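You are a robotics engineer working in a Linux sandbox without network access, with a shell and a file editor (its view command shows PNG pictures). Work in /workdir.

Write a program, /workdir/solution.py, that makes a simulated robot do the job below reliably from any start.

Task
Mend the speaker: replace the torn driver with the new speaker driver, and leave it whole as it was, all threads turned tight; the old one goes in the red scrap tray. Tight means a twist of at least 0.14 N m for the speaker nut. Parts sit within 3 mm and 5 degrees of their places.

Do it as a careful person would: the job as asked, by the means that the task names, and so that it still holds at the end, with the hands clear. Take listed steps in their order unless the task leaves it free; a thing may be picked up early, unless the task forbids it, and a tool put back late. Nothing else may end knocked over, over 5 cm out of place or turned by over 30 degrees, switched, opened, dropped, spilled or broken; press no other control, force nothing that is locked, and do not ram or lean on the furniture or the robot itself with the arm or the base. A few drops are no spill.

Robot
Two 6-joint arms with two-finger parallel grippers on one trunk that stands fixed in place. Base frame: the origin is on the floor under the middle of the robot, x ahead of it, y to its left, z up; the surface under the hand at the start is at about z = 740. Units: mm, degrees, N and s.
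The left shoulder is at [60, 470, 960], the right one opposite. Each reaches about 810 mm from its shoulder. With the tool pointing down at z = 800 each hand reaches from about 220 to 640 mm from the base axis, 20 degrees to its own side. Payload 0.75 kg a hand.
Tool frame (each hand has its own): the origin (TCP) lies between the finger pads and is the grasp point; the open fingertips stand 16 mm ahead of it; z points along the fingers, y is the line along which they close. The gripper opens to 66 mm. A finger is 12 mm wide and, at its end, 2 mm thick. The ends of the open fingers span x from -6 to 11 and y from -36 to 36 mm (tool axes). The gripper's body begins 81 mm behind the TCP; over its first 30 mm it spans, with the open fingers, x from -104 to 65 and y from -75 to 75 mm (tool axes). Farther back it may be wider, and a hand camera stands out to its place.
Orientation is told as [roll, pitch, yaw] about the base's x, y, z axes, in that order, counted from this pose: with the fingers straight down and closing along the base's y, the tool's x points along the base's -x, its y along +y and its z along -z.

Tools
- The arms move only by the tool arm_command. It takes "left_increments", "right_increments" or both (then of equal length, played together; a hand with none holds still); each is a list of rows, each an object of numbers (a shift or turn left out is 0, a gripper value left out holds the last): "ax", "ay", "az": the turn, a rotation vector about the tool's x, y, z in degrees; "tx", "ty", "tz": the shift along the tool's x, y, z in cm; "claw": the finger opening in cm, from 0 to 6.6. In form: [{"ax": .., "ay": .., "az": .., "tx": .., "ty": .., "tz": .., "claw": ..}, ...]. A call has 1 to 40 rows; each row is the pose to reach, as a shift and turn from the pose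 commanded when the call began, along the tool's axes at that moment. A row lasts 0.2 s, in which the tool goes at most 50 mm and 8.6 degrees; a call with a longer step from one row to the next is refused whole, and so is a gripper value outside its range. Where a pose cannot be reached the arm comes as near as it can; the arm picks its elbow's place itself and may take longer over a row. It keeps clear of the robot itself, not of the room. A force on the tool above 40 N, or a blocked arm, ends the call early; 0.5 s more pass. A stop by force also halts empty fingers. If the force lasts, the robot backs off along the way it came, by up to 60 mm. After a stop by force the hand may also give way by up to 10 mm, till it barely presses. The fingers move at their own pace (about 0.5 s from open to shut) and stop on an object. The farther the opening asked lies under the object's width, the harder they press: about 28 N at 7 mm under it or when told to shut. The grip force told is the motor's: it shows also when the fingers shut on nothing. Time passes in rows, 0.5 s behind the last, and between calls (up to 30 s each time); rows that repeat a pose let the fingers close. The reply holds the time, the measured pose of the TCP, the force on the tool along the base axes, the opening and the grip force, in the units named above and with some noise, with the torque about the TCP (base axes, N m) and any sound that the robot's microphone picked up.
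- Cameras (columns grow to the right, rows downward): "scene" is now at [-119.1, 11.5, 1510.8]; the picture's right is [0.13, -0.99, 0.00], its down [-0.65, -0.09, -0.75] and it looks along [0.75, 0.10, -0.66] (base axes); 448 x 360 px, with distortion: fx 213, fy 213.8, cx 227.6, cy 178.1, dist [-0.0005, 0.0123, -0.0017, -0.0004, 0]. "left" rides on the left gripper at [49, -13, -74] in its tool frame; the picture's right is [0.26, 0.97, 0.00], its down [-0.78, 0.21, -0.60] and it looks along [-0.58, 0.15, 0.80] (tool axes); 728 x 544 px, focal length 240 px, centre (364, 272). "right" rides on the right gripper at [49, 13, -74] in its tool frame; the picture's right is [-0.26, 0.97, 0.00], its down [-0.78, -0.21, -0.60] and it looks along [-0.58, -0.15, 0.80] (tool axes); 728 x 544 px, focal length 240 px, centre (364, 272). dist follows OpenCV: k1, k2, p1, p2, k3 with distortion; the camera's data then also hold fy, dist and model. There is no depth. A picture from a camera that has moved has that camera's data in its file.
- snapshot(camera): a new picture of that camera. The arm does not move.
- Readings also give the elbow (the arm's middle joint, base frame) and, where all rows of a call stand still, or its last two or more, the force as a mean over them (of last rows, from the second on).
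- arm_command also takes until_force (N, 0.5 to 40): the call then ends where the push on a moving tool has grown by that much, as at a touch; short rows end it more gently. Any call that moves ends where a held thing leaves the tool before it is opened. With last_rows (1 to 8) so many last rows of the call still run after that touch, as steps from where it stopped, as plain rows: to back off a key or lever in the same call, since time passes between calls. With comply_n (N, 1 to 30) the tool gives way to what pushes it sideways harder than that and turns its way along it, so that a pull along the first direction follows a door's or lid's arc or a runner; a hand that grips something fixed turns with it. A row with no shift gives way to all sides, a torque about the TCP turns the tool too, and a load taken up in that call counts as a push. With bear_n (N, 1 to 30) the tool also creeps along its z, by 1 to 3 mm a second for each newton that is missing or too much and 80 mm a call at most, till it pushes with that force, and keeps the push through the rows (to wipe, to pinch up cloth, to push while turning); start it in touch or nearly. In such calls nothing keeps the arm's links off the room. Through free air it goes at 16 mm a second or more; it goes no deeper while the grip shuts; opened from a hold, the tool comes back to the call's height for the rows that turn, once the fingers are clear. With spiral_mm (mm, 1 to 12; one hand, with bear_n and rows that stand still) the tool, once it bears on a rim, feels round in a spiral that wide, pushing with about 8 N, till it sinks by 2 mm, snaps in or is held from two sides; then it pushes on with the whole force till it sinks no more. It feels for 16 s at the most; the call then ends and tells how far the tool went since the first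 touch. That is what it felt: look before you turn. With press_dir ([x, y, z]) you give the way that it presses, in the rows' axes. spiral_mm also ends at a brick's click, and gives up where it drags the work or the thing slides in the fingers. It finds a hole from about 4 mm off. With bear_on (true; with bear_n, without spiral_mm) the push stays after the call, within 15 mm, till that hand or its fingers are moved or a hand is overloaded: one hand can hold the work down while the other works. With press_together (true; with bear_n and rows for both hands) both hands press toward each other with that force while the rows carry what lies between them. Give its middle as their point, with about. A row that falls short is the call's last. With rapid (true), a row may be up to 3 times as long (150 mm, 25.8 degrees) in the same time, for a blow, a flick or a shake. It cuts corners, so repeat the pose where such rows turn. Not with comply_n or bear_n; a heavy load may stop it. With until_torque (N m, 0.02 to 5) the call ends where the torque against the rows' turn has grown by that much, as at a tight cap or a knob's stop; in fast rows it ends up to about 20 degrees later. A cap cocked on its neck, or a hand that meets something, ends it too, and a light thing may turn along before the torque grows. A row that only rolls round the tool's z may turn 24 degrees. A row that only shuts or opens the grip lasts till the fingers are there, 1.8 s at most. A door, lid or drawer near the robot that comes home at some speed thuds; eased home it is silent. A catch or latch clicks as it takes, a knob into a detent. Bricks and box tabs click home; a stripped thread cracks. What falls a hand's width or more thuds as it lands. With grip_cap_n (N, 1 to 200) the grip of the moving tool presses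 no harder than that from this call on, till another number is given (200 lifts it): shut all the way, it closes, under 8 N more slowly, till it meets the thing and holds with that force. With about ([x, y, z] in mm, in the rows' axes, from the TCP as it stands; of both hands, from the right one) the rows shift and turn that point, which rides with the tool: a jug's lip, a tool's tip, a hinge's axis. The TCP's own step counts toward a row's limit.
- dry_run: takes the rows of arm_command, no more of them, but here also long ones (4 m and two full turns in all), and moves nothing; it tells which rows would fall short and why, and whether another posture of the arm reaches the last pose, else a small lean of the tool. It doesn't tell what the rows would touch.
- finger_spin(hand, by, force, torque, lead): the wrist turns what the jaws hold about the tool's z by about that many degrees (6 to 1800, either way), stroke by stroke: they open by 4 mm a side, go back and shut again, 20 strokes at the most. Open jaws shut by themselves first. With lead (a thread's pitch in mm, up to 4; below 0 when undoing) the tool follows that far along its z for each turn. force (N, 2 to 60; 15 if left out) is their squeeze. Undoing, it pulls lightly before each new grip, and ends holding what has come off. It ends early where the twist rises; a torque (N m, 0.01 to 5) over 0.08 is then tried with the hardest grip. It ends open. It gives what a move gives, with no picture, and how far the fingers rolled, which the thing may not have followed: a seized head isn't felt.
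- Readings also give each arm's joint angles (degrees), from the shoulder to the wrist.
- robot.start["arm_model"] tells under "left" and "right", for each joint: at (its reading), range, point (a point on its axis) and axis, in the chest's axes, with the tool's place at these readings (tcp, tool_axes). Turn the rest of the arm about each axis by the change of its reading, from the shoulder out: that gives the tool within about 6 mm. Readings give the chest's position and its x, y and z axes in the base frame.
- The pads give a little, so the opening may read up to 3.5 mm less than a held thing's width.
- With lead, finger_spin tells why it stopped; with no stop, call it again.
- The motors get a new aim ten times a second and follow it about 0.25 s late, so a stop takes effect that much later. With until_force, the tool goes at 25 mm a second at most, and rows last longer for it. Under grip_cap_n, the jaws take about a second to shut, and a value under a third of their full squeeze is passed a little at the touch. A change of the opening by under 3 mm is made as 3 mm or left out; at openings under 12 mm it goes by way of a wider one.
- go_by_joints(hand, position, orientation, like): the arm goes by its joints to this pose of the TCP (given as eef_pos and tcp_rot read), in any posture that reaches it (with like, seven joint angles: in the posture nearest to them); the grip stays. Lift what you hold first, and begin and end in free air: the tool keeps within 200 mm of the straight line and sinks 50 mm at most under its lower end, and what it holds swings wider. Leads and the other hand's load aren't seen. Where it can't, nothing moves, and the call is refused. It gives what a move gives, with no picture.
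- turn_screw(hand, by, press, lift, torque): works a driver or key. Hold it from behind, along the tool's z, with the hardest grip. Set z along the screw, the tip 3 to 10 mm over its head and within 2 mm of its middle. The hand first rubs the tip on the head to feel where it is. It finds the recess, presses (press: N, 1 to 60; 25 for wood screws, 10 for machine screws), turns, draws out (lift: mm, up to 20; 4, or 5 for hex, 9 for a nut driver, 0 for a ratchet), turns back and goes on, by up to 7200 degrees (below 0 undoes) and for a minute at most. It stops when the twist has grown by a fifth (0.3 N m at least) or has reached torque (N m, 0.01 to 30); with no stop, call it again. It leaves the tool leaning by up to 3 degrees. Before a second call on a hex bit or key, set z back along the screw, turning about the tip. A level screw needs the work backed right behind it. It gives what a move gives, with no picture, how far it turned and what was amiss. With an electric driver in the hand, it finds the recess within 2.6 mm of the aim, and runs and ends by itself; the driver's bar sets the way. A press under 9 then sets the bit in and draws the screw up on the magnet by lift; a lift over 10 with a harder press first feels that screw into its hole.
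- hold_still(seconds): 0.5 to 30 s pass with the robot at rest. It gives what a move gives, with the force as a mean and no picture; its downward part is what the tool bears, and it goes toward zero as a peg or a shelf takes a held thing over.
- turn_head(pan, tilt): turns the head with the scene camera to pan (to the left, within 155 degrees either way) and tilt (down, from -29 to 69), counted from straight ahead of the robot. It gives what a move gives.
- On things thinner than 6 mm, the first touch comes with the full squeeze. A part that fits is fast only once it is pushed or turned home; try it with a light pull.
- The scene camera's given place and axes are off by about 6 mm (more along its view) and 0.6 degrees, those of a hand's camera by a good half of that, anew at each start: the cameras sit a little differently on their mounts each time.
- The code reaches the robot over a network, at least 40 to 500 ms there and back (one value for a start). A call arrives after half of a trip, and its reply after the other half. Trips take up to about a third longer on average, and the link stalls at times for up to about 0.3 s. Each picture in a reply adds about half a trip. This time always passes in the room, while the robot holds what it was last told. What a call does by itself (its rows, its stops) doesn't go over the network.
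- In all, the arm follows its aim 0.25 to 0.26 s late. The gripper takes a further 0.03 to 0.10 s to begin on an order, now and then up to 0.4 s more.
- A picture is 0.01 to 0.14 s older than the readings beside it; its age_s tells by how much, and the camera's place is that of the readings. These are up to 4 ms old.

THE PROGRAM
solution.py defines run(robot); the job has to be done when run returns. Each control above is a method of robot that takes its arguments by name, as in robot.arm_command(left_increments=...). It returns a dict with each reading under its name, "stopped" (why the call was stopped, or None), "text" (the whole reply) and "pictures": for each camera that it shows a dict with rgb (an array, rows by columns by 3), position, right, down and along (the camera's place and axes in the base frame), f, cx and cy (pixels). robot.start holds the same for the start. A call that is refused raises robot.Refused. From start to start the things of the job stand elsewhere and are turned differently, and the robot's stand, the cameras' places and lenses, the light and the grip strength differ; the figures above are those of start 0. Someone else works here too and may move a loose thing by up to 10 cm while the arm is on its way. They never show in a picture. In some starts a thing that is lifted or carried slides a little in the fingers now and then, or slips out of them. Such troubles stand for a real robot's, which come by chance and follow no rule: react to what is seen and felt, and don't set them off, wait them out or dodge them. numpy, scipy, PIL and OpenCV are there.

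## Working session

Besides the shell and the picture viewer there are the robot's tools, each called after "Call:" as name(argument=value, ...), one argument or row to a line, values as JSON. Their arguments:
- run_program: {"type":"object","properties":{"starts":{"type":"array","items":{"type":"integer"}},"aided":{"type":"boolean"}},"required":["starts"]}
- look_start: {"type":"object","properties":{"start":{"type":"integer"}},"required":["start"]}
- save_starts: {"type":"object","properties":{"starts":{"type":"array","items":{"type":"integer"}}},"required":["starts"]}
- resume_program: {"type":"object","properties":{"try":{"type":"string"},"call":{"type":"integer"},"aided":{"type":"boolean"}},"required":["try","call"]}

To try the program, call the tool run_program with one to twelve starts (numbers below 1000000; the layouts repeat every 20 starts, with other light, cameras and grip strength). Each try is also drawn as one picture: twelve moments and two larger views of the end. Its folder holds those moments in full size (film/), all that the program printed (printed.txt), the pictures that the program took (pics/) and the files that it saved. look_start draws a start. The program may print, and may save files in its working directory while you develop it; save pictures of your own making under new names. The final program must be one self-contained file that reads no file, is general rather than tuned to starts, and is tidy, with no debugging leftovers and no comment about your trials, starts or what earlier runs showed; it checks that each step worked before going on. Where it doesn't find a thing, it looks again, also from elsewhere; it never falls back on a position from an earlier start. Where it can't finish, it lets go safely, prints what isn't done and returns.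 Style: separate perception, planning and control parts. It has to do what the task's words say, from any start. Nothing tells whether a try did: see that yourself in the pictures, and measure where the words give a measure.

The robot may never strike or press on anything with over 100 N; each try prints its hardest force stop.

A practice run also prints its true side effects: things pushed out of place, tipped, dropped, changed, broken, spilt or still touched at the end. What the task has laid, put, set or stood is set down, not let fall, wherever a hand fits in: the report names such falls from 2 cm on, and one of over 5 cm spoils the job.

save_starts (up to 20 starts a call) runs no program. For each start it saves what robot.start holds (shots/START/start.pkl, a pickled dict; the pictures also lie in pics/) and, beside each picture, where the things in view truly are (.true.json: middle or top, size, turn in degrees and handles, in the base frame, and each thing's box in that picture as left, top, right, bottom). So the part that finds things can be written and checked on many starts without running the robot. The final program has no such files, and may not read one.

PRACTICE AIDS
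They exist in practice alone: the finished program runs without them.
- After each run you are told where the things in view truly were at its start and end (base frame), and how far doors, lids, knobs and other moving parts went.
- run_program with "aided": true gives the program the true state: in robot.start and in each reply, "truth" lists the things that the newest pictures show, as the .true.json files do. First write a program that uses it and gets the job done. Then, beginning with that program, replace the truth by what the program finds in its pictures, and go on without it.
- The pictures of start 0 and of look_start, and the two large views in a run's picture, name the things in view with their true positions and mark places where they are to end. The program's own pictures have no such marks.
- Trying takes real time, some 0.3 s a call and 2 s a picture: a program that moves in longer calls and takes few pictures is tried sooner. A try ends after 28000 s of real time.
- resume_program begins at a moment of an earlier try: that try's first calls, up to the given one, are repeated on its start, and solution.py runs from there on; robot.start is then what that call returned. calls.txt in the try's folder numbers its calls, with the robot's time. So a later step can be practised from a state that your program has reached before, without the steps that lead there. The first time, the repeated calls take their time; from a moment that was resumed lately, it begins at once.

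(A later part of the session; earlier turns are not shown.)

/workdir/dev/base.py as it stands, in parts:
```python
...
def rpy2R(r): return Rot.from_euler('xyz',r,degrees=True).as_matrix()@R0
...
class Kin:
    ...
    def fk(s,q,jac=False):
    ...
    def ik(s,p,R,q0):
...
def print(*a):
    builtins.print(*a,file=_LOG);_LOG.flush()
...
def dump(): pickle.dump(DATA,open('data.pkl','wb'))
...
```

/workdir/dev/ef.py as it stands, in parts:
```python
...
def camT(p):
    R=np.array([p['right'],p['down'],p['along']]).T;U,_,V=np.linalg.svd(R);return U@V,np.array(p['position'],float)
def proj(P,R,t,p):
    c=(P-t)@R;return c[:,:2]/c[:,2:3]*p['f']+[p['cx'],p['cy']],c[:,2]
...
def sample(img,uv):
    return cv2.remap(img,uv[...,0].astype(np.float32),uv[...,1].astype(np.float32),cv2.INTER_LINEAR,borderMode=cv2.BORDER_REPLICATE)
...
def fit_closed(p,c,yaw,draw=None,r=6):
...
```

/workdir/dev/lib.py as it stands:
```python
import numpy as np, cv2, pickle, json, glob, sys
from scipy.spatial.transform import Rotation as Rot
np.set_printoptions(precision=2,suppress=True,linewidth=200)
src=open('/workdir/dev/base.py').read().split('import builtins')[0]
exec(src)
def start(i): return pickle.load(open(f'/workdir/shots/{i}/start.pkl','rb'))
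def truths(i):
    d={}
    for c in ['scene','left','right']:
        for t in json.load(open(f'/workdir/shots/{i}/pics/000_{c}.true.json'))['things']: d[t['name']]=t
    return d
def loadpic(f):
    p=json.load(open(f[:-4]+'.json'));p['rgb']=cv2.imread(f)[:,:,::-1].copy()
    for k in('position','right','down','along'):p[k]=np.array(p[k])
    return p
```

```bash
cd /workdir; cat > dev/cal.py <<'EOF'
__name__='x'
exec(open('/workdir/dev/ef.py').read())
MOUNT={}
for h,s in(('left',-1),('right',1)):
    al=np.array([-.577,-.153*s,.8025]);al/=np.linalg.norm(al);ri=np.array([-.256*s,.9666,0]);ri-=al*(ri@al);ri/=np.linalg.norm(ri)
    MOUNT[h]=(np.array([ri,np.cross(al,ri),al]).T,np.array([48.7,12.9*s,-73.8]))
for s in (13,19,4):
  DD=pickle.load(open(f'dev/cal{s}.pkl','rb'));st=start(s);b=truths(s)['speaker body']
  for h in('left','right'):
    K=Kin(st,h);D=[d for d in DD if d['hand']==h]
    for d in D: d['qq']=K.ik(np.array(d['pos']),rpy2R(d['rot']),np.array(d['q'])[J])[0]
    def cam(x,d):
        p,R=K.fk(d['qq']+x[:6]);Rm,tm=MOUNT[h]
        Rc=R@Rot.from_rotvec(x[9:12],degrees=True).as_matrix()@Rm;tc=p+R@(tm+x[6:9])
        o=np.array(b['centre']);Z=Rot.from_euler('z',x[14],degrees=True).as_matrix()
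        return Z@Rc,Z@(tc-o)+o+[x[12],x[13],0]
    def res(x,d):
        Rc,tc=cam(x,d);Rt,tt,sc=d['true'];v=np.array([0,0,95.])
        return np.r_[tt+Rt@v-tc-Rc@v,Rot.from_matrix(Rt@Rc.T).as_rotvec(degrees=True)*2]
    x=np.zeros(15)
    for it in range(3):
        x=least_squares(lambda x:np.r_[np.concatenate([res(x,d) for d in D]),x/np.r_[[4]*6,[4]*3,[.4]*3,.4,.4,.4]*.5],x,loss='cauchy',f_scale=1).x
        if it<2:
          for d in D:
            Rc,tc=cam(x,d);p=dict(d['pic']);p.update(right=Rc[:,0],down=Rc[:,1],along=Rc[:,2],position=tc)
            if np.abs(res(x,d)).max()>1.5:
                a=fit_closed(p,b['centre'],b['yaw']);old=d['true'];r0=np.abs(res(x,d)).max();d['true']=a[:3]
                if np.abs(res(x,d)).max()>r0:d['true']=old
    print(s,h,'dq',x[:6],'cam',x[6:9],x[9:12],x[12:])
    if h=='left' and s!=4:
      for d in D:
        R,t=camT(d['pic']);p,Rr=K.fk(d['qq'])
        print('   ',d['tag'],'%.2f'%d['true'][2],res(x,d).round(1),'rep mount',(Rr.T@(t-p)).round(1))
    for d in D:d['model']=cam(x,d);d['x']=x
  pickle.dump(DD,open(f'dev/calb{s}.pkl','wb'))
EOF
python3 dev/cal.py
```

```text
13 left dq [ 0.96  0.26 -0.1  -2.24 -1.95  0.64] cam [-0.93  5.15  4.56] [ 0.19 -0.15 -0.04] [-5.63  0.03  1.06]
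    hi 0.95 [-1.   0.6 -0.1 -0.8 -0.6 -0.3] rep mount [ 48.6 -12.3 -74. ]
    w 0.91 [-0.4 -0.5 -0.3  0.3 -0.5  0.3] rep mount [ 48.7 -12.1 -74. ]
    w 0.93 [ 0.  -0.1 -0.1 -0.2 -0.2 -0.1] rep mount [ 48.4 -12.3 -74.1]
    w 0.90 [-0.   0.1 -0.  -0.3 -0.2 -0.2] rep mount [ 48.6 -12.4 -74.3]
    w 0.89 [-0.   0.3  0.  -0.3 -0.1 -0.1] rep mount [ 48.8 -12.1 -74.2]
    w 0.94 [ 0.1  0.3 -0.  -0.2 -0.1 -0.1] rep mount [ 48.8 -11.8 -74.2]
    z 1.00 [ 0.2 -0.1 -0.2  0.2  0.1 -0. ] rep mount [ 49.  -12.5 -74.4]
    z 0.87 [-4.9 -7.2  2.8  8.1 -0.9  3.2] rep mount [ 48.9 -12.3 -74.3]
    z 0.99 [-0.1 -0.3  0.1  0.1 -0.4  0.3] rep mount [ 48.4 -12.3 -74.4]
    z 0.97 [ 0.1  0.1 -0.2 -0.4 -0.2  0.2] rep mount [ 47.9 -12.7 -74.4]
    z 0.99 [-0.2 -0.3  0.   0.2 -0.1  0.1] rep mount [ 48.  -12.9 -74.2]
    z 1.00 [-0.1  0.3 -0.4 -0.  -0.3 -0. ] rep mount [ 48.  -13.1 -74.1]
    t 0.95 [ 0.6  0.5  0.1  0.3  1.1 -0.3] rep mount [ 48.4 -12.4 -74.3]
    t 0.98 [-0.2 -0.8  1.6  1.7  0.2  0.6] rep mount [ 48.8 -12.4 -74.3]
    t 0.99 [-0.   0.1 -0.4 -0.   0.2 -0.1] rep mount [ 48.8 -12.1 -74.2]
    t 0.99 [-0.2 -0.6  2.   1.1  0.7  0.1] rep mount [ 48.6 -12.3 -74.4]
    r 0.89 [ 0.   0.4 -0.2 -0.  -0.1 -0.1] rep mount [ 48.5 -12.1 -74. ]
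    r 0.95 [ 0.1 -0.   0.3 -0.4 -0.2 -0.1] rep mount [ 48.6 -12.7 -74.3]
    r 0.91 [ 0.6  0.1  0.2  0.2  0.5 -0.1] rep mount [ 48.4 -12.1 -74.5]
    r 0.94 [ 0.5 -0.2 -0.2  0.3  0.4 -0.2] rep mount [ 48.6 -12.3 -73.9]
13 right dq [-0.51 -1.99  5.33 -0.92 -3.58  0.87] cam [-7.28  7.38  0.2 ] [ 0.41  0.39 -0.03] [-0.03 -0.02 -0.13]
19 left dq [-1.31  0.16 -0.61  2.34  2.04 -0.09] cam [ 3.48 -0.5  -6.05] [ 0.2  -0.14 -0.  ] [ 0.22 -0.19 -0.46]
    hi 0.82 [ 6.8 -6.4 14.1  0.8  0.7  0.7] rep mount [ 48.6 -14.  -74.6]
    w 0.91 [-0.1  0.5 -0.3 -0.4 -0.1 -0.1] rep mount [ 48.8 -13.6 -73.9]
    w 0.92 [-0.2  0.5 -0.1 -0.5 -0.2 -0.1] rep mount [ 48.8 -13.5 -74.2]
    w 0.89 [-0.2  0.3 -0.3 -0.2 -0.2 -0. ] rep mount [ 49.  -13.5 -74. ]
    w 0.91 [-0.2  0.2 -0.1 -0.1 -0.3  0. ] rep mount [ 48.8 -13.4 -74.3]
    w 0.90 [ 0.1 -0.  -0.1  0.1 -0.2  0. ] rep mount [ 48.6 -13.9 -74.4]
    z 1.00 [ 0.  -0.2 -0.2 -0.1 -0.   0.3] rep mount [ 47.9 -13.1 -74.4]
    z 0.95 [-0.2 -0.1 -0.2  0.1 -0.5 -0. ] rep mount [ 48.2 -13.7 -74.3]
    z 0.99 [-0.2  0.5  0.1  0.  -0.2 -0. ] rep mount [ 48.6 -13.3 -74.6]
    z 0.95 [ 0.6 -0.4  0.3  0.4  0.2  0.2] rep mount [ 49.2 -13.3 -74.2]
    z 0.97 [ 0.3  0.1  0.3 -0.4  0.   0.2] rep mount [ 49.4 -12.7 -74.4]
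    z 1.00 [-0.  -1.8 -0.9  2.2  0.4 -0.5] rep mount [ 49.2 -12.9 -74.3]
    t 0.94 [-0.   0.6  0.8 -0.3  0.5 -0. ] rep mount [ 48.4 -13.4 -74.4]
    t 0.97 [ 0.4 -0.5 -0.6  0.2  0.4 -0. ] rep mount [ 48.4 -13.8 -74.4]
    t 0.95 [ 0.2  0.7  0.9 -1.3  0.4 -0.2] rep mount [ 48.  -13.6 -74.3]
    t 0.94 [-2.  15.7 13.6 -1.   2.  -2.5] rep mount [ 48.2 -13.5 -74.3]
    r 0.97 [ 0.7 -0.6  0.   0.3  0.  -0. ] rep mount [ 48.4 -13.4 -74.3]
    r 0.95 [-0.7  0.  -0.3  0.2 -0.6  0.1] rep mount [ 48.3 -14.  -74.1]
    r 0.99 [ 0.5 -0.9  0.3  0.1  0.8 -0.1] rep mount [ 48.1 -13.5 -74.2]
    r 0.86 [-0.2 -1.5  0.5  1.2 -0.6  0.2] rep mount [ 48.5 -13.6 -74.4]
19 right dq [ 1.49  0.82 -0.06 -4.05 -0.6   1.98] cam [-3.47 -1.43 -1.18] [-0.15  0.04  0.02] [0.   0.01 0.01]
4 left dq [-1.33 -1.83  2.64  4.13 -4.5   0.15] cam [ 4.29  7.83 -0.29] [-0.25 -0.31 -0.04] [-0.22  0.21  0.1 ]
4 right dq [ 1.27  1.12 -2.69 -3.69  2.09 -3.34] cam [ 4.81  2.82 -1.62] [ 0.14  0.29 -0.04] [0.01 0.02 0.02]
```

```bash
cd /workdir; python3 -c "
exec(open('dev/lib.py').read())
D=pickle.load(open('dev/calb19.pkl','rb'))
ims=[]
for k in (0,3,4,5):
    im=D[k]['pic']['rgb'][:,:,::-1].astype(float)/255;print(D[k]['w'])
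    ims.append(cv2.rotate((np.clip(im*2.2,0,1)**.6*255).astype(np.uint8),cv2.ROTATE_180)[:400])
cv2.imwrite('pics/a.png',cv2.resize(np.vstack([np.hstack(ims[:2]),np.hstack(ims[2:])]),None,fx=1.3,fy=1.3,interpolation=cv2.INTER_CUBIC))
"
```

```text
65.9
35.0
20.0
0.0
```

View /workdir/pics/a.png

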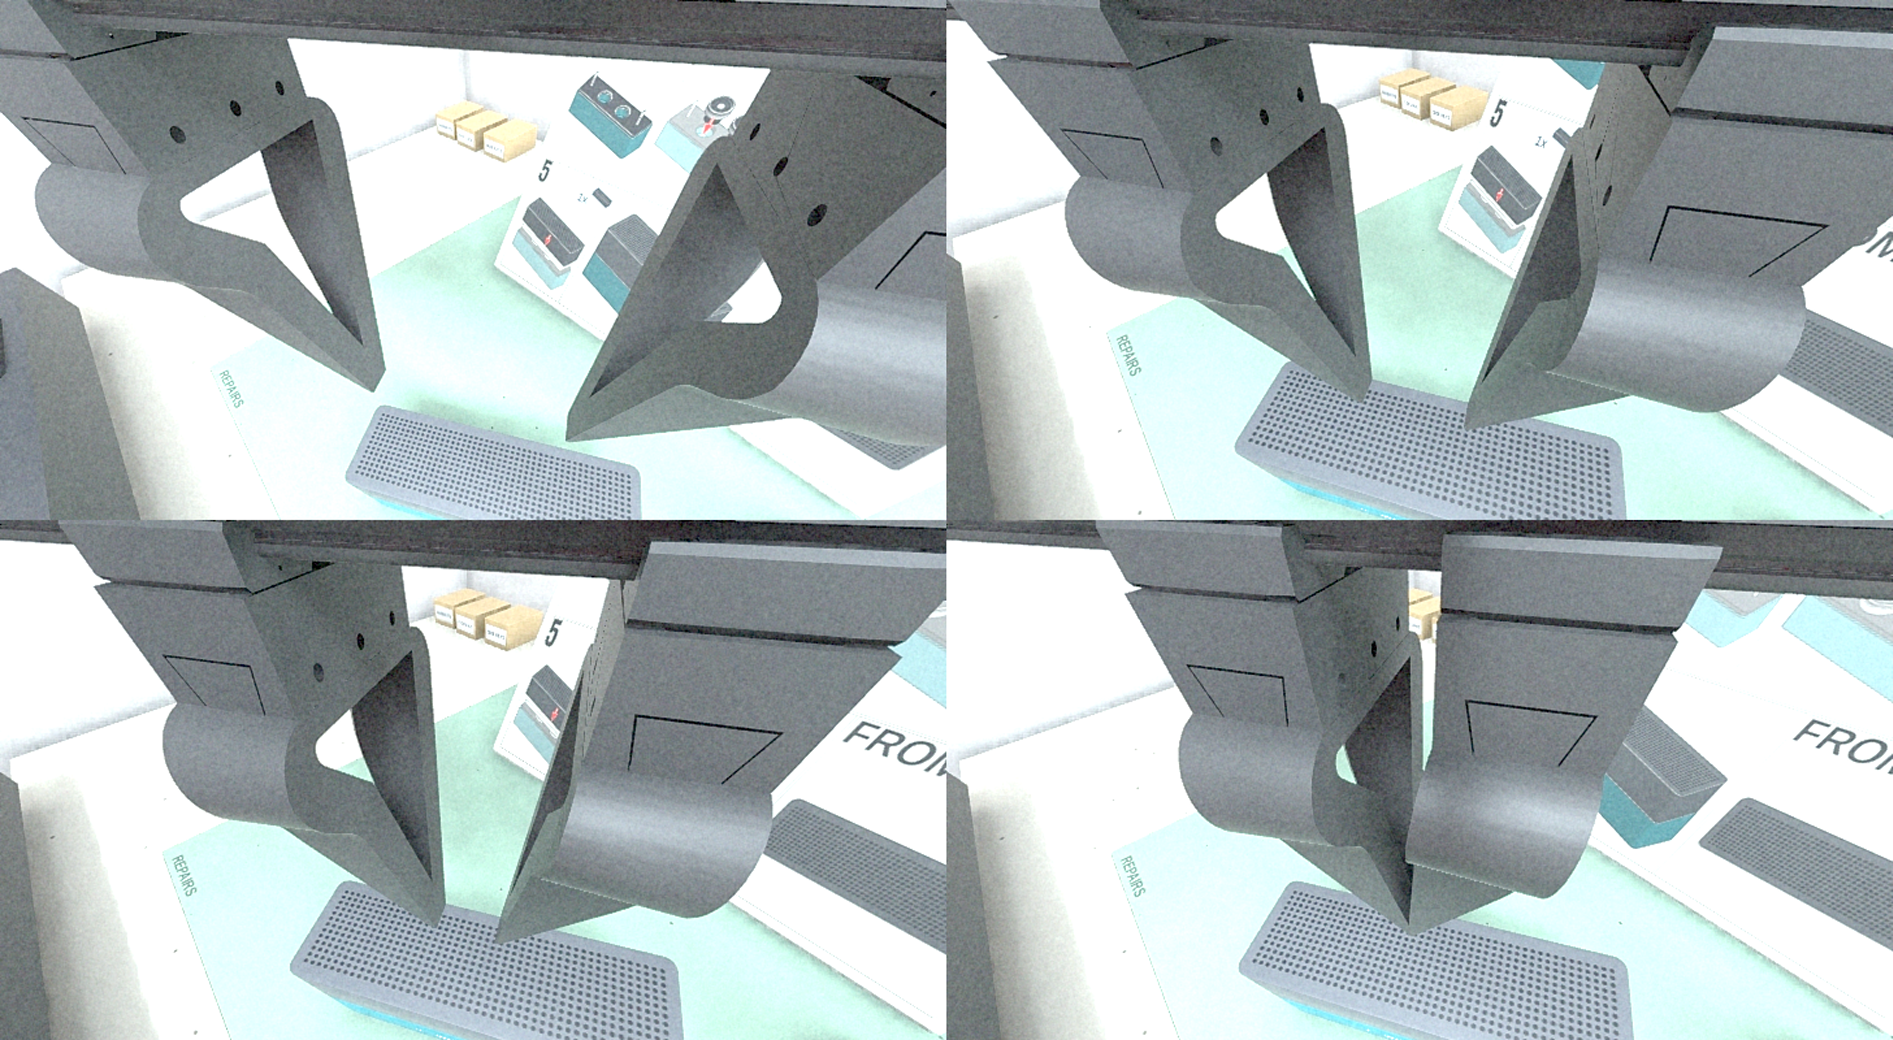

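```bash
cd /workdir; cat > dev/fing.py <<'EOF'
__name__='x'
exec(open('/workdir/dev/ef.py').read())
exec(open('/workdir/dev/cal.py').read().split("for s in (13")[0].split('.read())\n')[1])
def un(p): return np.array([727-p[0]/1.3,543-p[1]/1.3])
pairs=dict(tn=((374,391),(566,441)),tf=((385,369),(567,411)),apex=((361,347),(592,398)),hb_far=((312,119),(717,164)),hb_near=((187,195),(779,280)),kink=((264,243),(706,321)),s1=((177,134),(817,214)),s2=((235,108),(782,166)),s3=((280,88),(755,131)),far=((345,130),(697,163)),outer=((177,283),(800,418)))
Rm,tm=MOUNT['left'];tm=tm+[3.48,-.5,-6.05];p=dict(f=240.3,cx=364,cy=272)
V={}
for k,(a,b) in pairs.items():
    f=lambda x:np.r_[proj(np.array([x+[0,33,0]]),Rm,tm,p)[0][0]-un(a),proj(np.array([x*[1,-1,1]-[0,33,0]]),Rm,tm,p)[0][0]-un(b)]
    r=least_squares(f,np.zeros(3));V[k]=r.x;print(k,r.x.round(1),r.fun.round(1))
EOF
python3 dev/fing.py
```

```text
tn [10.  -0.7 13.5] [ 0.3 -1.1 -0.2  1. ]
tf [ 1.8 -1.8 10.7] [-0.  0.  0. -0.]
apex [ 4.1  1.7 -3.6] [-0.   0.1  0.  -0.1]
hb_far [-15.    6.3 -56.2] [ 0.1 -1.3 -0.1  1. ]
hb_near [ 18.    6.  -57.1] [-0.4  2.5  0.3 -1.8]
kink [  9.7   8.  -42.6] [ 0.  -0.1 -0.   0.1]
s1 [ 14.    6.5 -62.9] [ 0.1 -1.2 -0.1  0.9]
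s2 [  2.    6.9 -62.6] [ 0.1 -1.  -0.1  0.8]
s3 [ -9.8   6.7 -62.6] [ 0.1 -0.6 -0.   0.5]
far [-29.1   8.2 -50.4] [-0.2  1.7  0.2 -1.4]
outer [ 22.4  19.6 -39.8] [ 0.4 -1.8 -0.3  1.3]
```

```bash
cd /workdir; cat >> dev/fing.py <<'EOF'
from scipy.sparse import lil_matrix
def onplane(px):
    d=Rm@np.r_[(un(px)-[364,272])/240.3,1];n=np.array([0,1,.105]);s=(33+.4-tm@n)/(d@n);return tm+s*d-[0,33,0]
def ony(px,y):
    d=Rm@np.r_[(un(px)-[364,272])/240.3,1];s=(33+y-tm[1])/d[1];return tm+s*d-[0,33,0]
# segment ends; the finger's material lies on the side of 'inside'
SEG=[(onplane((384,362)),onplane((346,150)),V['apex']),
     (onplane((376,388)),onplane((384,372)),V['apex']),
     (ony((368,388),1.5),V['outer']*.9+.1*V['tn'],V['apex']),
     (onplane((205,183)),onplane((255,153)),V['s2']),
     (onplane((270,250)),onplane((322,306)),V['outer']),
     (onplane((200,223)),onplane((258,241)),V['outer']),
     (ony((289,45),6.7),ony((305,88),6.7),V['s2']),
     (ony((8,75),26),ony((48,155),26),V['s1'])]
S0=np.array([s[:2] for s in SEG]);INS=np.array([s[2] for s in SEG]);print(S0.round(1))
NS=[16,3,14,6,8,6,5,6]
SI=np.concatenate([[i]*n for i,n in enumerate(NS)]);SF=np.concatenate([np.linspace(0,1,n) for n in NS])
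def pts(S,w):
    P=S[SI,0]*(1-SF[:,None])+S[SI,1]*SF[:,None]+[0,w/2,0];T=S[SI,1]-S[SI,0];I=INS[SI]+[0,w/2,0];m=[1,-1,1]
    return np.vstack([P,P*m]),np.vstack([T,T*m]),np.vstack([I,I*m])
def cam(h,x):
    R,t=MOUNT[h];return Rot.from_rotvec(x[3:],degrees=True).as_matrix()@R,t+x[:3]
def measure(img,h,x,S,w,rng):
    P,T,I=pts(S,w);R,t=cam(h,x);uv,z=proj(P,R,t,p);d=proj(P+T*.001,R,t,p)[0]-uv;d/=np.linalg.norm(d,axis=1)[:,None];n=np.c_[-d[:,1],d[:,0]]
    n*=np.sign(((uv-proj(I,R,t,p)[0])*n).sum(1))[:,None]
    s=np.arange(-rng-2,rng+2.01,.5);pr=sample(img,uv[:,None]+s[None,:,None]*n[:,None])
    g=(pr[:,4:]-pr[:,:-4])*(pr[:,:-4]<110);s=s[2:-2];i=np.clip(g.argmax(1),1,len(s)-2);k=np.arange(len(i));a,b,c=g[k,i-1],g[k,i],g[k,i+1]
    off=s[i]+.5*np.clip(.5*(a-c)/np.minimum(a-2*b+c,-1e-9),-1,1)
    ok=(b>14)&(uv[:,0]>4)&(uv[:,0]<723)&(uv[:,1]>4)&(uv[:,1]<539)
    return uv+off[:,None]*n,n,ok
G=[]
for i in range(20):
    st=start(i)
    for h in('left','right'):
        g=dict(i=i,h=h,v=[(st['pictures'][h]['rgb'],st[h+'_grip_width'])])
        if i in(13,19,4): g['v']+=[(d['pic']['rgb'],d['w']) for d in pickle.load(open(f'dev/calb{i}.pkl','rb')) if d['hand']==h and (d['tag']=='w' and d['w']>30)]
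        g['v']=[(cv2.GaussianBlur(a.max(2).astype(np.float32),(0,0),.7),w) for a,w in g['v']];G.append(g)
PR=np.array([5,5,5,.5,.5,.5])
def fit1(g,S,x,rngs):
    for rng in rngs:
        M=[measure(im,g['h'],x,S,w,rng) for im,w in g['v']]
        f=lambda y:np.r_[np.concatenate([(((proj(pts(S,w)[0],*cam(g['h'],y),p)[0]-tg)*n).sum(1))[ok] for (tg,n,ok),(im,w) in zip(M,g['v'])]),y/PR*.5]
        r=least_squares(f,x,loss='cauchy',f_scale=max(rng/4,.5));x=r.x
    return x,(np.abs(r.fun[:-6])<1.5).sum()/len(M),np.median(np.abs(r.fun[:-6]))
S=S0.copy()
for rnd in range(3):
    for g in G:
        c=[fit1(g,S,x0,(40,25,14,8,4)) for x0 in ([np.zeros(6)]+([g['x']] if rnd else []))];g['x'],g['n'],g['med']=max(c,key=lambda a:a[1])
    for rng in(5,3):
        for g in G:g['M']=[measure(im,g['h'],g['x'],S,w,rng) for im,w in g['v']]
        def F(z):
            S=z[:S0.size].reshape(S0.shape);o=[(S-S0).ravel()/10]
            for j,g in enumerate(G):
                y=z[S0.size+6*j:][:6]
                o+=[(((proj(pts(S,w)[0],*cam(g['h'],y),p)[0]-tg)*n).sum(1))[ok] for (tg,n,ok),(im,w) in zip(g['M'],g['v'])]+[y/PR*.5]
            return np.concatenate(o)
        z=np.r_[S.ravel(),np.concatenate([g['x'] for g in G])]
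        for it in range(6):
            r=F(z);Jm=np.zeros((len(r),len(z)));lens=np.cumsum([S0.size]+[sum(m[2].sum() for m in g['M'])+6 for g in G])
            for k in range(S0.size): e=z.copy();e[k]+=1e-4;Jm[:,k]=(F(e)-r)/1e-4
            for k in range(6):
                e=z.copy();e[S0.size+k::6]+=1e-4;d=(F(e)-r)/1e-4
                for j in range(len(G)):Jm[lens[j]:lens[j+1],S0.size+6*j+k]=d[lens[j]:lens[j+1]]
            w=1/(1+(r/.6)**2);z-=np.linalg.solve(Jm.T@(Jm*w[:,None]),Jm.T@(w*r))
        S=z[:S0.size].reshape(S0.shape)
        for j,g in enumerate(G):g['x']=z[S0.size+6*j:][:6]
print(S.round(2).tolist())
for g in G:print(g['i'],g['h'],g['x'],g['n'],'%.2f'%g['med'])
print(np.mean([g['x'] for g in G],0),np.std([g['x'] for g in G],0))
pickle.dump((S,INS,[(g['i'],g['h'],g['x']) for g in G]),open('dev/fing.pkl','wb'))
ims=[]
for g in G[8:10]+G[26:28]:
    im=cv2.cvtColor(np.clip(g['v'][0][0]*1.5,0,255).astype(np.uint8),cv2.COLOR_GRAY2BGR)
    for q,ok in zip(proj(pts(S,66)[0],*cam(g['h'],g['x']),p)[0],g['M'][0][2]):cv2.circle(im,(int(q[0]*8),int(q[1]*8)),12,(0,255,0) if ok else (0,0,255),-1,cv2.LINE_AA,3)
    ims.append(cv2.rotate(im,cv2.ROTATE_180)[:380])
cv2.imwrite('pics/a.png',np.vstack([np.hstack(ims[:2]),np.hstack(ims[2:])]))
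EOF
time python3 dev/fing.py | tail -43
```

```text
  [ 19.5  26.  -60.5]]]
[[[-5.35, 1.47, 0.11], [-22.46, 6.1, -48.62]], [[8.18, 2.17, 12.22], [1.58, -0.83, 13.23]], [[9.81, 3.45, 14.04], [12.92, 9.31, -0.52]], [[25.15, 12.27, -56.65], [-0.45, -4.95, -57.49]], [[10.84, 5.94, -39.98], [8.63, 4.88, -28.8]], [[21.76, 2.57, -51.88], [15.22, 8.45, -46.98]], [[-19.92, 8.22, -56.96], [-1.92, 4.0, -94.97]], [[17.76, 32.0, -67.15], [21.53, 25.56, -62.68]]]
0 left [ 3.13 -0.41 -5.48 -0.14 -0.21 -0.02] 57.0 0.67
0 right [ 2.07  0.67 -2.72 -0.27 -0.04  0.  ] 64.0 0.64
1 left [-1.26  1.12  2.83  0.13  0.19 -0.28] 63.0 0.61
1 right [ 4.92 -0.12  1.23  0.09 -0.28  0.02] 67.0 0.35
2 left [-0.19 -2.73  3.73  0.15 -0.29  0.43] 70.0 0.23
2 right [ 4.48 -0.93 -2.8  -0.27  0.16 -0.54] 68.0 0.50
3 left [-2.29  0.97  2.57  0.13 -0.44  0.14] 62.0 0.66
3 right [ 0.29 -0.88  3.06  0.13  0.49 -0.09] 64.0 0.20
4 left [-0.74  0.03  0.59 -0.34 -0.42 -0.06] 52.0 0.75
4 right [ 3.45  1.96 -4.08 -0.16  0.41  0.15] 59.0 0.59
5 left [-2.95 -1.87  1.47 -0.26 -0.04  0.09] 65.0 0.37
5 right [-2.61  0.07 -1.27 -0.43  0.09  0.05] 64.0 0.52
6 left [-2.04  4.29 -1.98 -0.42  0.01  0.03] 70.0 0.45
6 right [-0.59  2.5  -5.47 -0.4   0.04 -0.28] 69.0 0.14
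7 left [-0.29  3.6   1.27 -0.21  0.21  0.15] 68.0 0.43
7 right [-2.28 -5.37  5.08 -0.22 -0.12  0.08] 58.0 0.28
8 left [ 3.19  2.88 -0.01  0.3  -0.04 -0.06] 65.0 0.41
8 right [-0.5   2.6  -4.41 -0.12  0.1  -0.01] 67.0 0.38
9 left [-1.62  1.5   5.25 -0.09 -0.12  0.11] 68.0 0.42
9 right [-1.97  2.31 -0.6  -0.24 -0.17 -0.13] 71.0 0.45
10 left [-1.52 -1.77  1.53  0.17 -0.01 -0.09] 66.0 0.35
10 right [-0.94 -0.27 -5.18 -0.16  0.22 -0.19] 63.0 0.63
11 left [-0.02 -1.71 -3.   -0.46  0.03  0.05] 71.0 0.46
11 right [-1.93 -1.05  4.53 -0.06  0.28  0.07] 67.0 0.23
12 left [ 0.98 -1.22 -0.35 -0.02  0.44  0.06] 68.0 0.26
12 right [-3.72  0.11 -1.75 -0.28  0.39 -0.04] 67.0 0.34
13 left [ 0.09  5.    4.23  0.17 -0.1  -0.1 ] 66.5 0.40
13 right [ 3.06  2.24  1.33 -0.41  0.11 -0.19] 64.5 0.54
14 left [ 1.24 -0.83 -2.76  0.01 -0.04  0.41] 71.0 0.59
14 right [ 7.34 -1.03 -6.77 -0.23  0.02 -0.25] 70.0 0.58
15 left [ 0.15  2.63  2.79 -0.25 -0.25 -0.12] 69.0 0.62
15 right [-3.76 -0.27  4.9   0.    0.01  0.05] 65.0 0.37
16 left [ 5.72 -1.53 -3.39 -0.1  -0.12  0.02] 73.0 0.61
16 right [-5.64 -1.35  1.81 -0.09 -0.19 -0.1 ] 68.0 0.35
17 left [-0.15  1.79  1.23  0.03  0.28 -0.02] 65.0 0.74
17 right [ 2.63  1.56 -2.49 -0.32  0.04 -0.47] 69.0 0.25
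18 left [ 0.09 -0.93  0.65 -0.08 -0.27  0.03] 68.0 0.38
18 right [-0.66  0.99  2.15  0.26  0.21 -0.33] 66.0 0.22
19 left [ 4.16 -1.06 -6.35  0.12  0.05 -0.22] 65.75 0.75
19 right [-0.54 -1.25  4.05 -0.23 -0.4  -0.49] 60.0 0.29
[ 0.22  0.31 -0.11 -0.11  0.01 -0.05] [2.78 2.04 3.41 0.2  0.23 0.2 ]
real	0m25.703s
user	0m29.149s
sys	0m0.311s
```

View /workdir/pics/a.png

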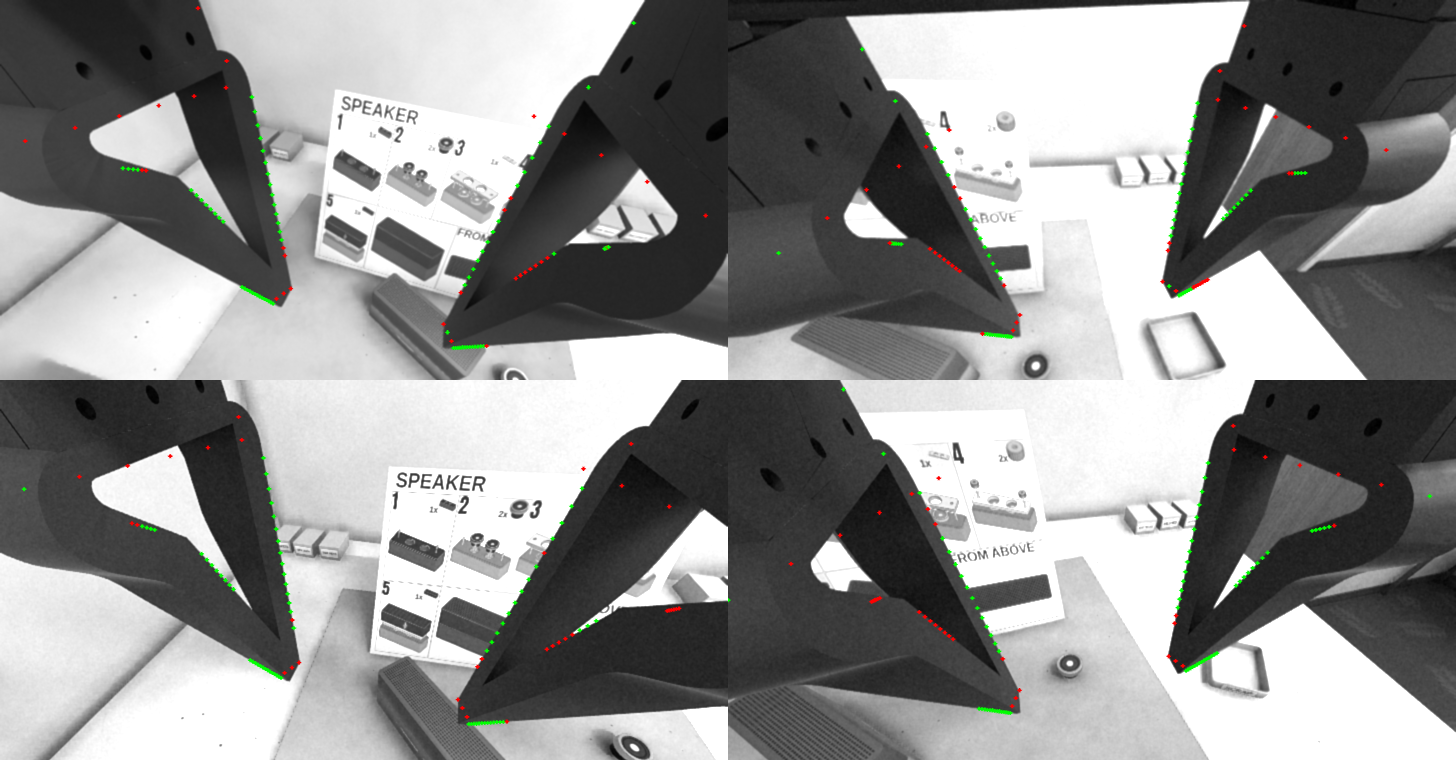

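```bash
cd /workdir; python3 - <<'EOF'
s=open('dev/fing.py').read()
a=s.index("SEG=[");b=s.index("S0=np.array")
s=s[:a]+'''def ray(px): return Rm@np.r_[(un(px)-[364,272])/240.3,1]
def tri(a1,a2,b1,b2):
    m=np.array([1,-1,1]);n=np.cross(ray(b1),ray(b2))*m;o=tm*m
    return [tm+ray(a)*((o-tm)@n)/(ray(a)@n)-[0,33,0] for a in(a1,a2)]
SEG=[(*tri((383,358),(350,170),(569,408),(697,163)),V['apex']),
     (*tri((377,386),(383,373),(566,441),(567,411)),V['apex']),
     (*tri((362,385),(215,304),(570,441),(790,419)),V['apex']),
     (*tri((200,187),(258,151),(717,164),(779,280)),V['s2']),
     (*tri((269,248),(315,298),(706,321),(592,398)),V['outer']),
     (*tri((205,225),(255,239),(765,322),(708,321)),V['outer']),
     (*tri((291,50),(304,85),(769,72),(725,130)),V['s2'])]
'''+s[b:]
s=s.replace("NS=[16,3,14,6,8,6,5,6]","NS=[16,4,16,6,8,6,4];U=S0[:,1]-S0[:,0];U/=np.linalg.norm(U,axis=1)[:,None]")
s=s.replace("o=[(S-S0).ravel()/10]","D=S-S0;al=(D*U[:,None]).sum(2)[:,:,None]*U[:,None];o=[(D/10+al*20).ravel()]")
s=s.replace("for g in G:print(g['i']","for g in G[8:10]+G[26:28]+G[38:]:print(g['i']")
s+='''
print(np.round([g['med'] for g in G],2),[g['n'] for g in G])
'''
open('dev/fing.py','w').write(s)
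EOF
python3 dev/fing.py | tail -12
```

```text
 [[-16.2   6.4 -66.8]
  [-14.3   4.7 -62.3]]]
[[[-2.54, 0.64, 8.36], [-21.28, 5.81, -43.94]], [[6.73, 0.02, 15.14], [1.57, -0.05, 15.01]], [[9.27, 2.65, 15.55], [18.72, 21.73, -30.2]], [[15.21, 7.67, -56.5], [2.21, 7.38, -56.6]], [[10.65, 6.36, -41.37], [8.18, 4.26, -26.45]], [[15.83, 7.25, -48.9], [8.23, 6.25, -40.78]], [[-17.32, 7.67, -65.88], [-17.41, 7.61, -59.9]]]
4 left [-0.9  -0.11 -0.   -0.35 -0.35 -0.1 ] 77.0 0.15
4 right [ 3.35  1.87 -4.56 -0.09  0.45  0.01] 86.5 0.18
13 left [-0.21  5.03  3.99  0.22 -0.03 -0.1 ] 87.25 0.22
13 right [ 2.95  2.34  1.03 -0.37  0.08 -0.19] 89.25 0.16
19 left [ 4.18 -1.21 -6.76  0.08 -0.07 -0.26] 90.75 0.13
19 right [-0.74 -1.08  3.73 -0.17 -0.36 -0.44] 85.75 0.17
[ 0.05  0.33 -0.36 -0.07 -0.   -0.05] [2.83 2.07 3.41 0.2  0.21 0.18]
[0.13 0.13 0.15 0.13 0.11 0.18 0.2  0.24 0.15 0.18 0.17 0.2  0.12 0.11 0.17 0.17 0.16 0.21 0.14 0.09 0.13 0.2  0.18 0.15 0.2  0.26 0.22 0.16 0.11 0.13 0.14 0.13 0.12 0.17 0.14 0.13 0.16 0.19 0.13
 0.17] [np.float64(92.0), np.float64(94.0), np.float64(100.0), np.float64(95.0), np.float64(96.0), np.float64(92.0), np.float64(95.0), np.float64(94.0), np.float64(77.0), np.float64(86.5), np.float64(93.0), np.float64(93.0), np.float64(106.0), np.float64(96.0), np.float64(105.0), np.float64(88.0), np.float64(94.0), np.float64(93.0), np.float64(102.0), np.float64(95.0), np.float64(96.0), np.float64(94.0), np.float64(102.0), np.float64(91.0), np.float64(101.0), np.float64(99.0), np.float64(87.25), np.float64(89.25), np.float64(96.0), np.float64(96.0), np.float64(105.0), np.float64(100.0), np.float64(100.0), np.float64(102.0), np.float64(101.0), np.float64(98.0), np.float64(98.0), np.float64(94.0), np.float64(90.75), np.float64(85.75)]
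```

View /workdir/pics/a.png

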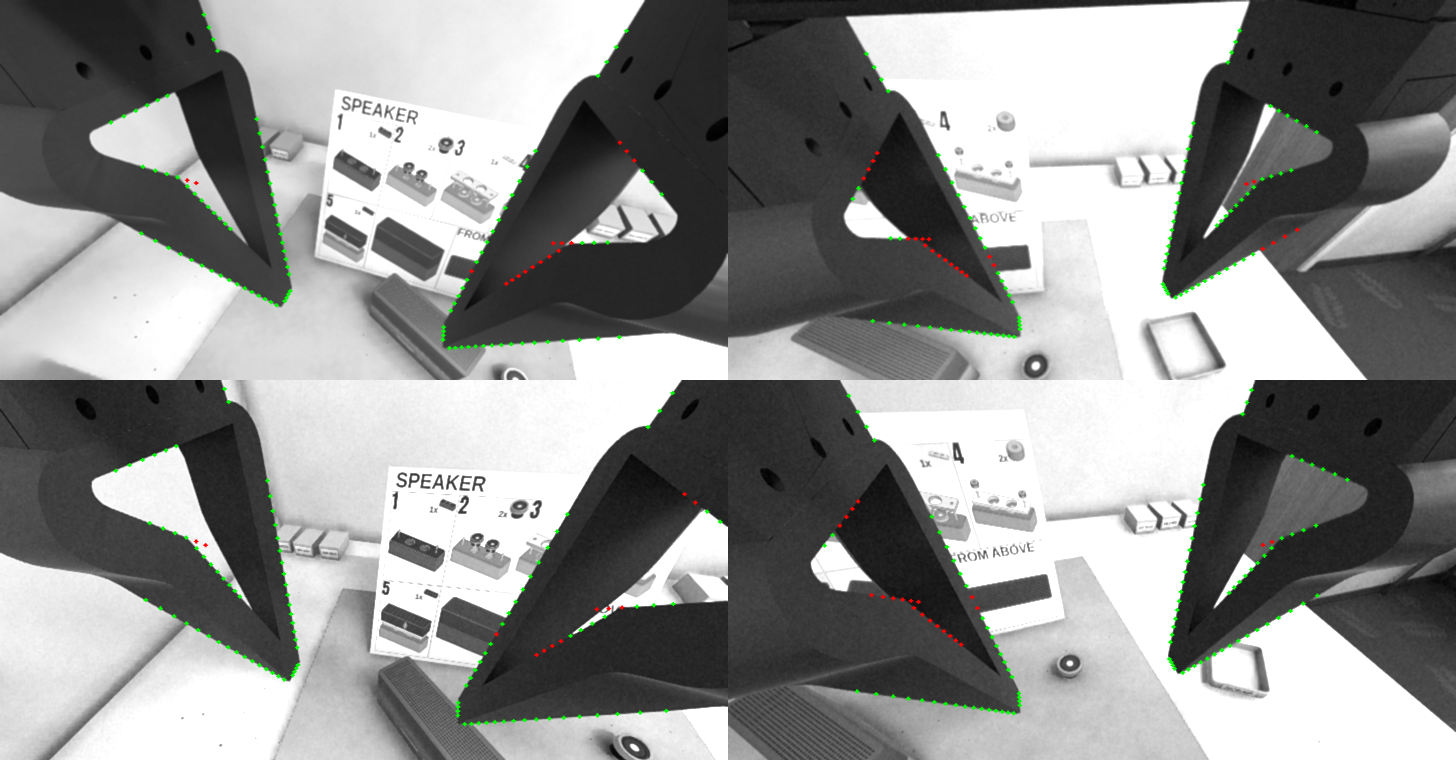

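```bash
cd /workdir; cat > dev/col.py <<'EOF'
exec(open('/workdir/dev/lib.py').read())
def board_colour(rgb):
    a=cv2.resize(rgb,None,fx=.25,fy=.25,interpolation=cv2.INTER_AREA).reshape(-1,3).astype(float)+2
    u=np.log(a[:,1]/a[:,0]);v=np.log(a[:,2]/a[:,1])
    k=(u-v>.2)&(u>.08)&(u<.7)&(v<.08)&(a[:,1]>45)
    return np.median(a[k],0),k.mean()
ims=[]
for i in range(20):
    s=start(i);o=[]
    for c in('scene','left','right'):
        rgb=s['pictures'][c]['rgb'];b,f=board_colour(rgb)
        n=(rgb.astype(float)+2)/b*[120,165,135]
        n=cv2.GaussianBlur(n,(0,0),1)
        teal=(n[...,2]>1.8*n[...,0])&(n[...,1]>30)
        o+=[c[0],b.round(),'%.2f %.2f'%(np.log(b[1]/b[0]),np.log(b[2]/b[1])),np.median(n[teal],0).round() if teal.sum()>5 else '']
    print(i,*o)
EOF
python3 dev/col.py
```

```text
0 s [105. 139. 122.] 0.28 -0.13 [35. 76. 72.] l [124. 155. 133.] 0.22 -0.15 [29. 75. 72.] r [119. 152. 132.] 0.24 -0.14 [35. 77. 72.]
1 s [117. 150. 128.] 0.25 -0.16 [39. 94. 94.] l [102. 137. 120.] 0.30 -0.13 [37. 82. 80.] r [106. 145. 129.] 0.31 -0.12 [24. 73. 71.]
2 s [102. 131. 112.] 0.25 -0.16 [ 45. 114. 110.] l [104. 130. 110.] 0.22 -0.17 [33. 73. 71.] r [117. 159. 144.] 0.31 -0.10 [ 35. 109. 109.]
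3 s [112. 143. 124.] 0.24 -0.14 [34. 75. 73.] l [102. 134. 115.] 0.27 -0.15 [29. 78. 76.] r [113. 151. 132.] 0.29 -0.13 [31. 68. 64.]
4 s [114. 154. 135.] 0.30 -0.13 [36. 80. 76.] l [ 96. 145. 136.] 0.41 -0.06 [34. 74. 73.] r [118. 158. 140.] 0.29 -0.12 [ 34. 107. 107.]
5 s [112. 142. 114.] 0.24 -0.22 [37. 81. 78.] l [118. 148. 124.] 0.23 -0.18 [32. 79. 76.] r [128. 153. 123.] 0.18 -0.22 [35. 94. 94.]
6 s [113. 142. 116.] 0.23 -0.20 [ 44. 107. 104.] l [101. 140. 119.] 0.33 -0.16 [30. 69. 65.] r [115. 155. 132.] 0.30 -0.16 [30. 94. 94.]
7 s [127. 162. 141.] 0.24 -0.14 [40. 93. 91.] l [135. 166. 143.] 0.21 -0.15 [38. 73. 70.] r [116. 152. 133.] 0.27 -0.13 [37. 98. 97.]
8 s [ 84. 115. 102.] 0.31 -0.12 [36. 92. 89.] l [116. 150. 129.] 0.26 -0.15 [40. 91. 88.] r [111. 146. 126.] 0.27 -0.15 [31. 94. 93.]
9 s [123. 159. 135.] 0.26 -0.16 [38. 87. 84.] l [146. 190. 166.] 0.26 -0.14 [40. 75. 73.] r [126. 173. 154.] 0.32 -0.12 [45. 92. 87.]
10 s [110. 137. 115.] 0.22 -0.18 [34. 79. 77.] l [ 99. 126. 108.] 0.24 -0.15 [34. 73. 72.] r [126. 159. 137.] 0.23 -0.15 [ 36. 108. 108.]
11 s [114. 144. 122.] 0.23 -0.17 [ 50. 114. 113.] l [102. 154. 144.] 0.41 -0.07 [ 42. 104. 102.] r [105. 138. 122.] 0.27 -0.12 [ 32. 104. 104.]
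12 s [103. 139. 126.] 0.30 -0.10 [41. 96. 95.] l [110. 144. 127.] 0.27 -0.13 [44. 82. 81.] r [112. 145. 131.] 0.26 -0.10 [ 66. 127. 122.]
13 s [124. 149. 125.] 0.18 -0.18 [ 40. 107. 106.] l [118. 146. 123.] 0.21 -0.17 [29. 71. 66.] r [116. 136. 114.] 0.16 -0.18 [ 33. 106. 106.]
14 s [121. 157. 138.] 0.26 -0.13 [39. 98. 93.] l [129. 176. 156.] 0.31 -0.12 [43. 98. 95.] r [122. 162. 146.] 0.28 -0.10 [30. 93. 91.]
15 s [128. 158. 138.] 0.21 -0.14 [ 46. 108. 104.] l [154. 188. 162.] 0.20 -0.15 [35. 71. 66.] r [130. 163. 143.] 0.23 -0.13 [ 33. 102. 100.]
16 s [105. 141. 130.] 0.29 -0.08 [40. 96. 93.] l [134. 183. 171.] 0.31 -0.07 [41. 95. 92.] r [119. 162. 150.] 0.31 -0.08 [31. 82. 81.]
17 s [130. 162. 134.] 0.22 -0.19 [ 45. 107. 104.] l [128. 165. 138.] 0.25 -0.18 [40. 76. 74.] r [133. 165. 136.] 0.22 -0.19 [ 32. 100.  97.]
18 s [102. 133. 116.] 0.27 -0.14 [ 44. 110. 110.] l [114. 144. 126.] 0.23 -0.13 [ 43. 105. 102.] r [108. 141. 128.] 0.27 -0.10 [ 31. 104. 104.]
19 s [ 76. 111. 101.] 0.38 -0.09 [ 46. 111. 109.] l [112. 155. 139.] 0.32 -0.11 [38. 72. 71.] r [ 94. 128. 112.] 0.31 -0.13 [ 32. 102. 102.]
```

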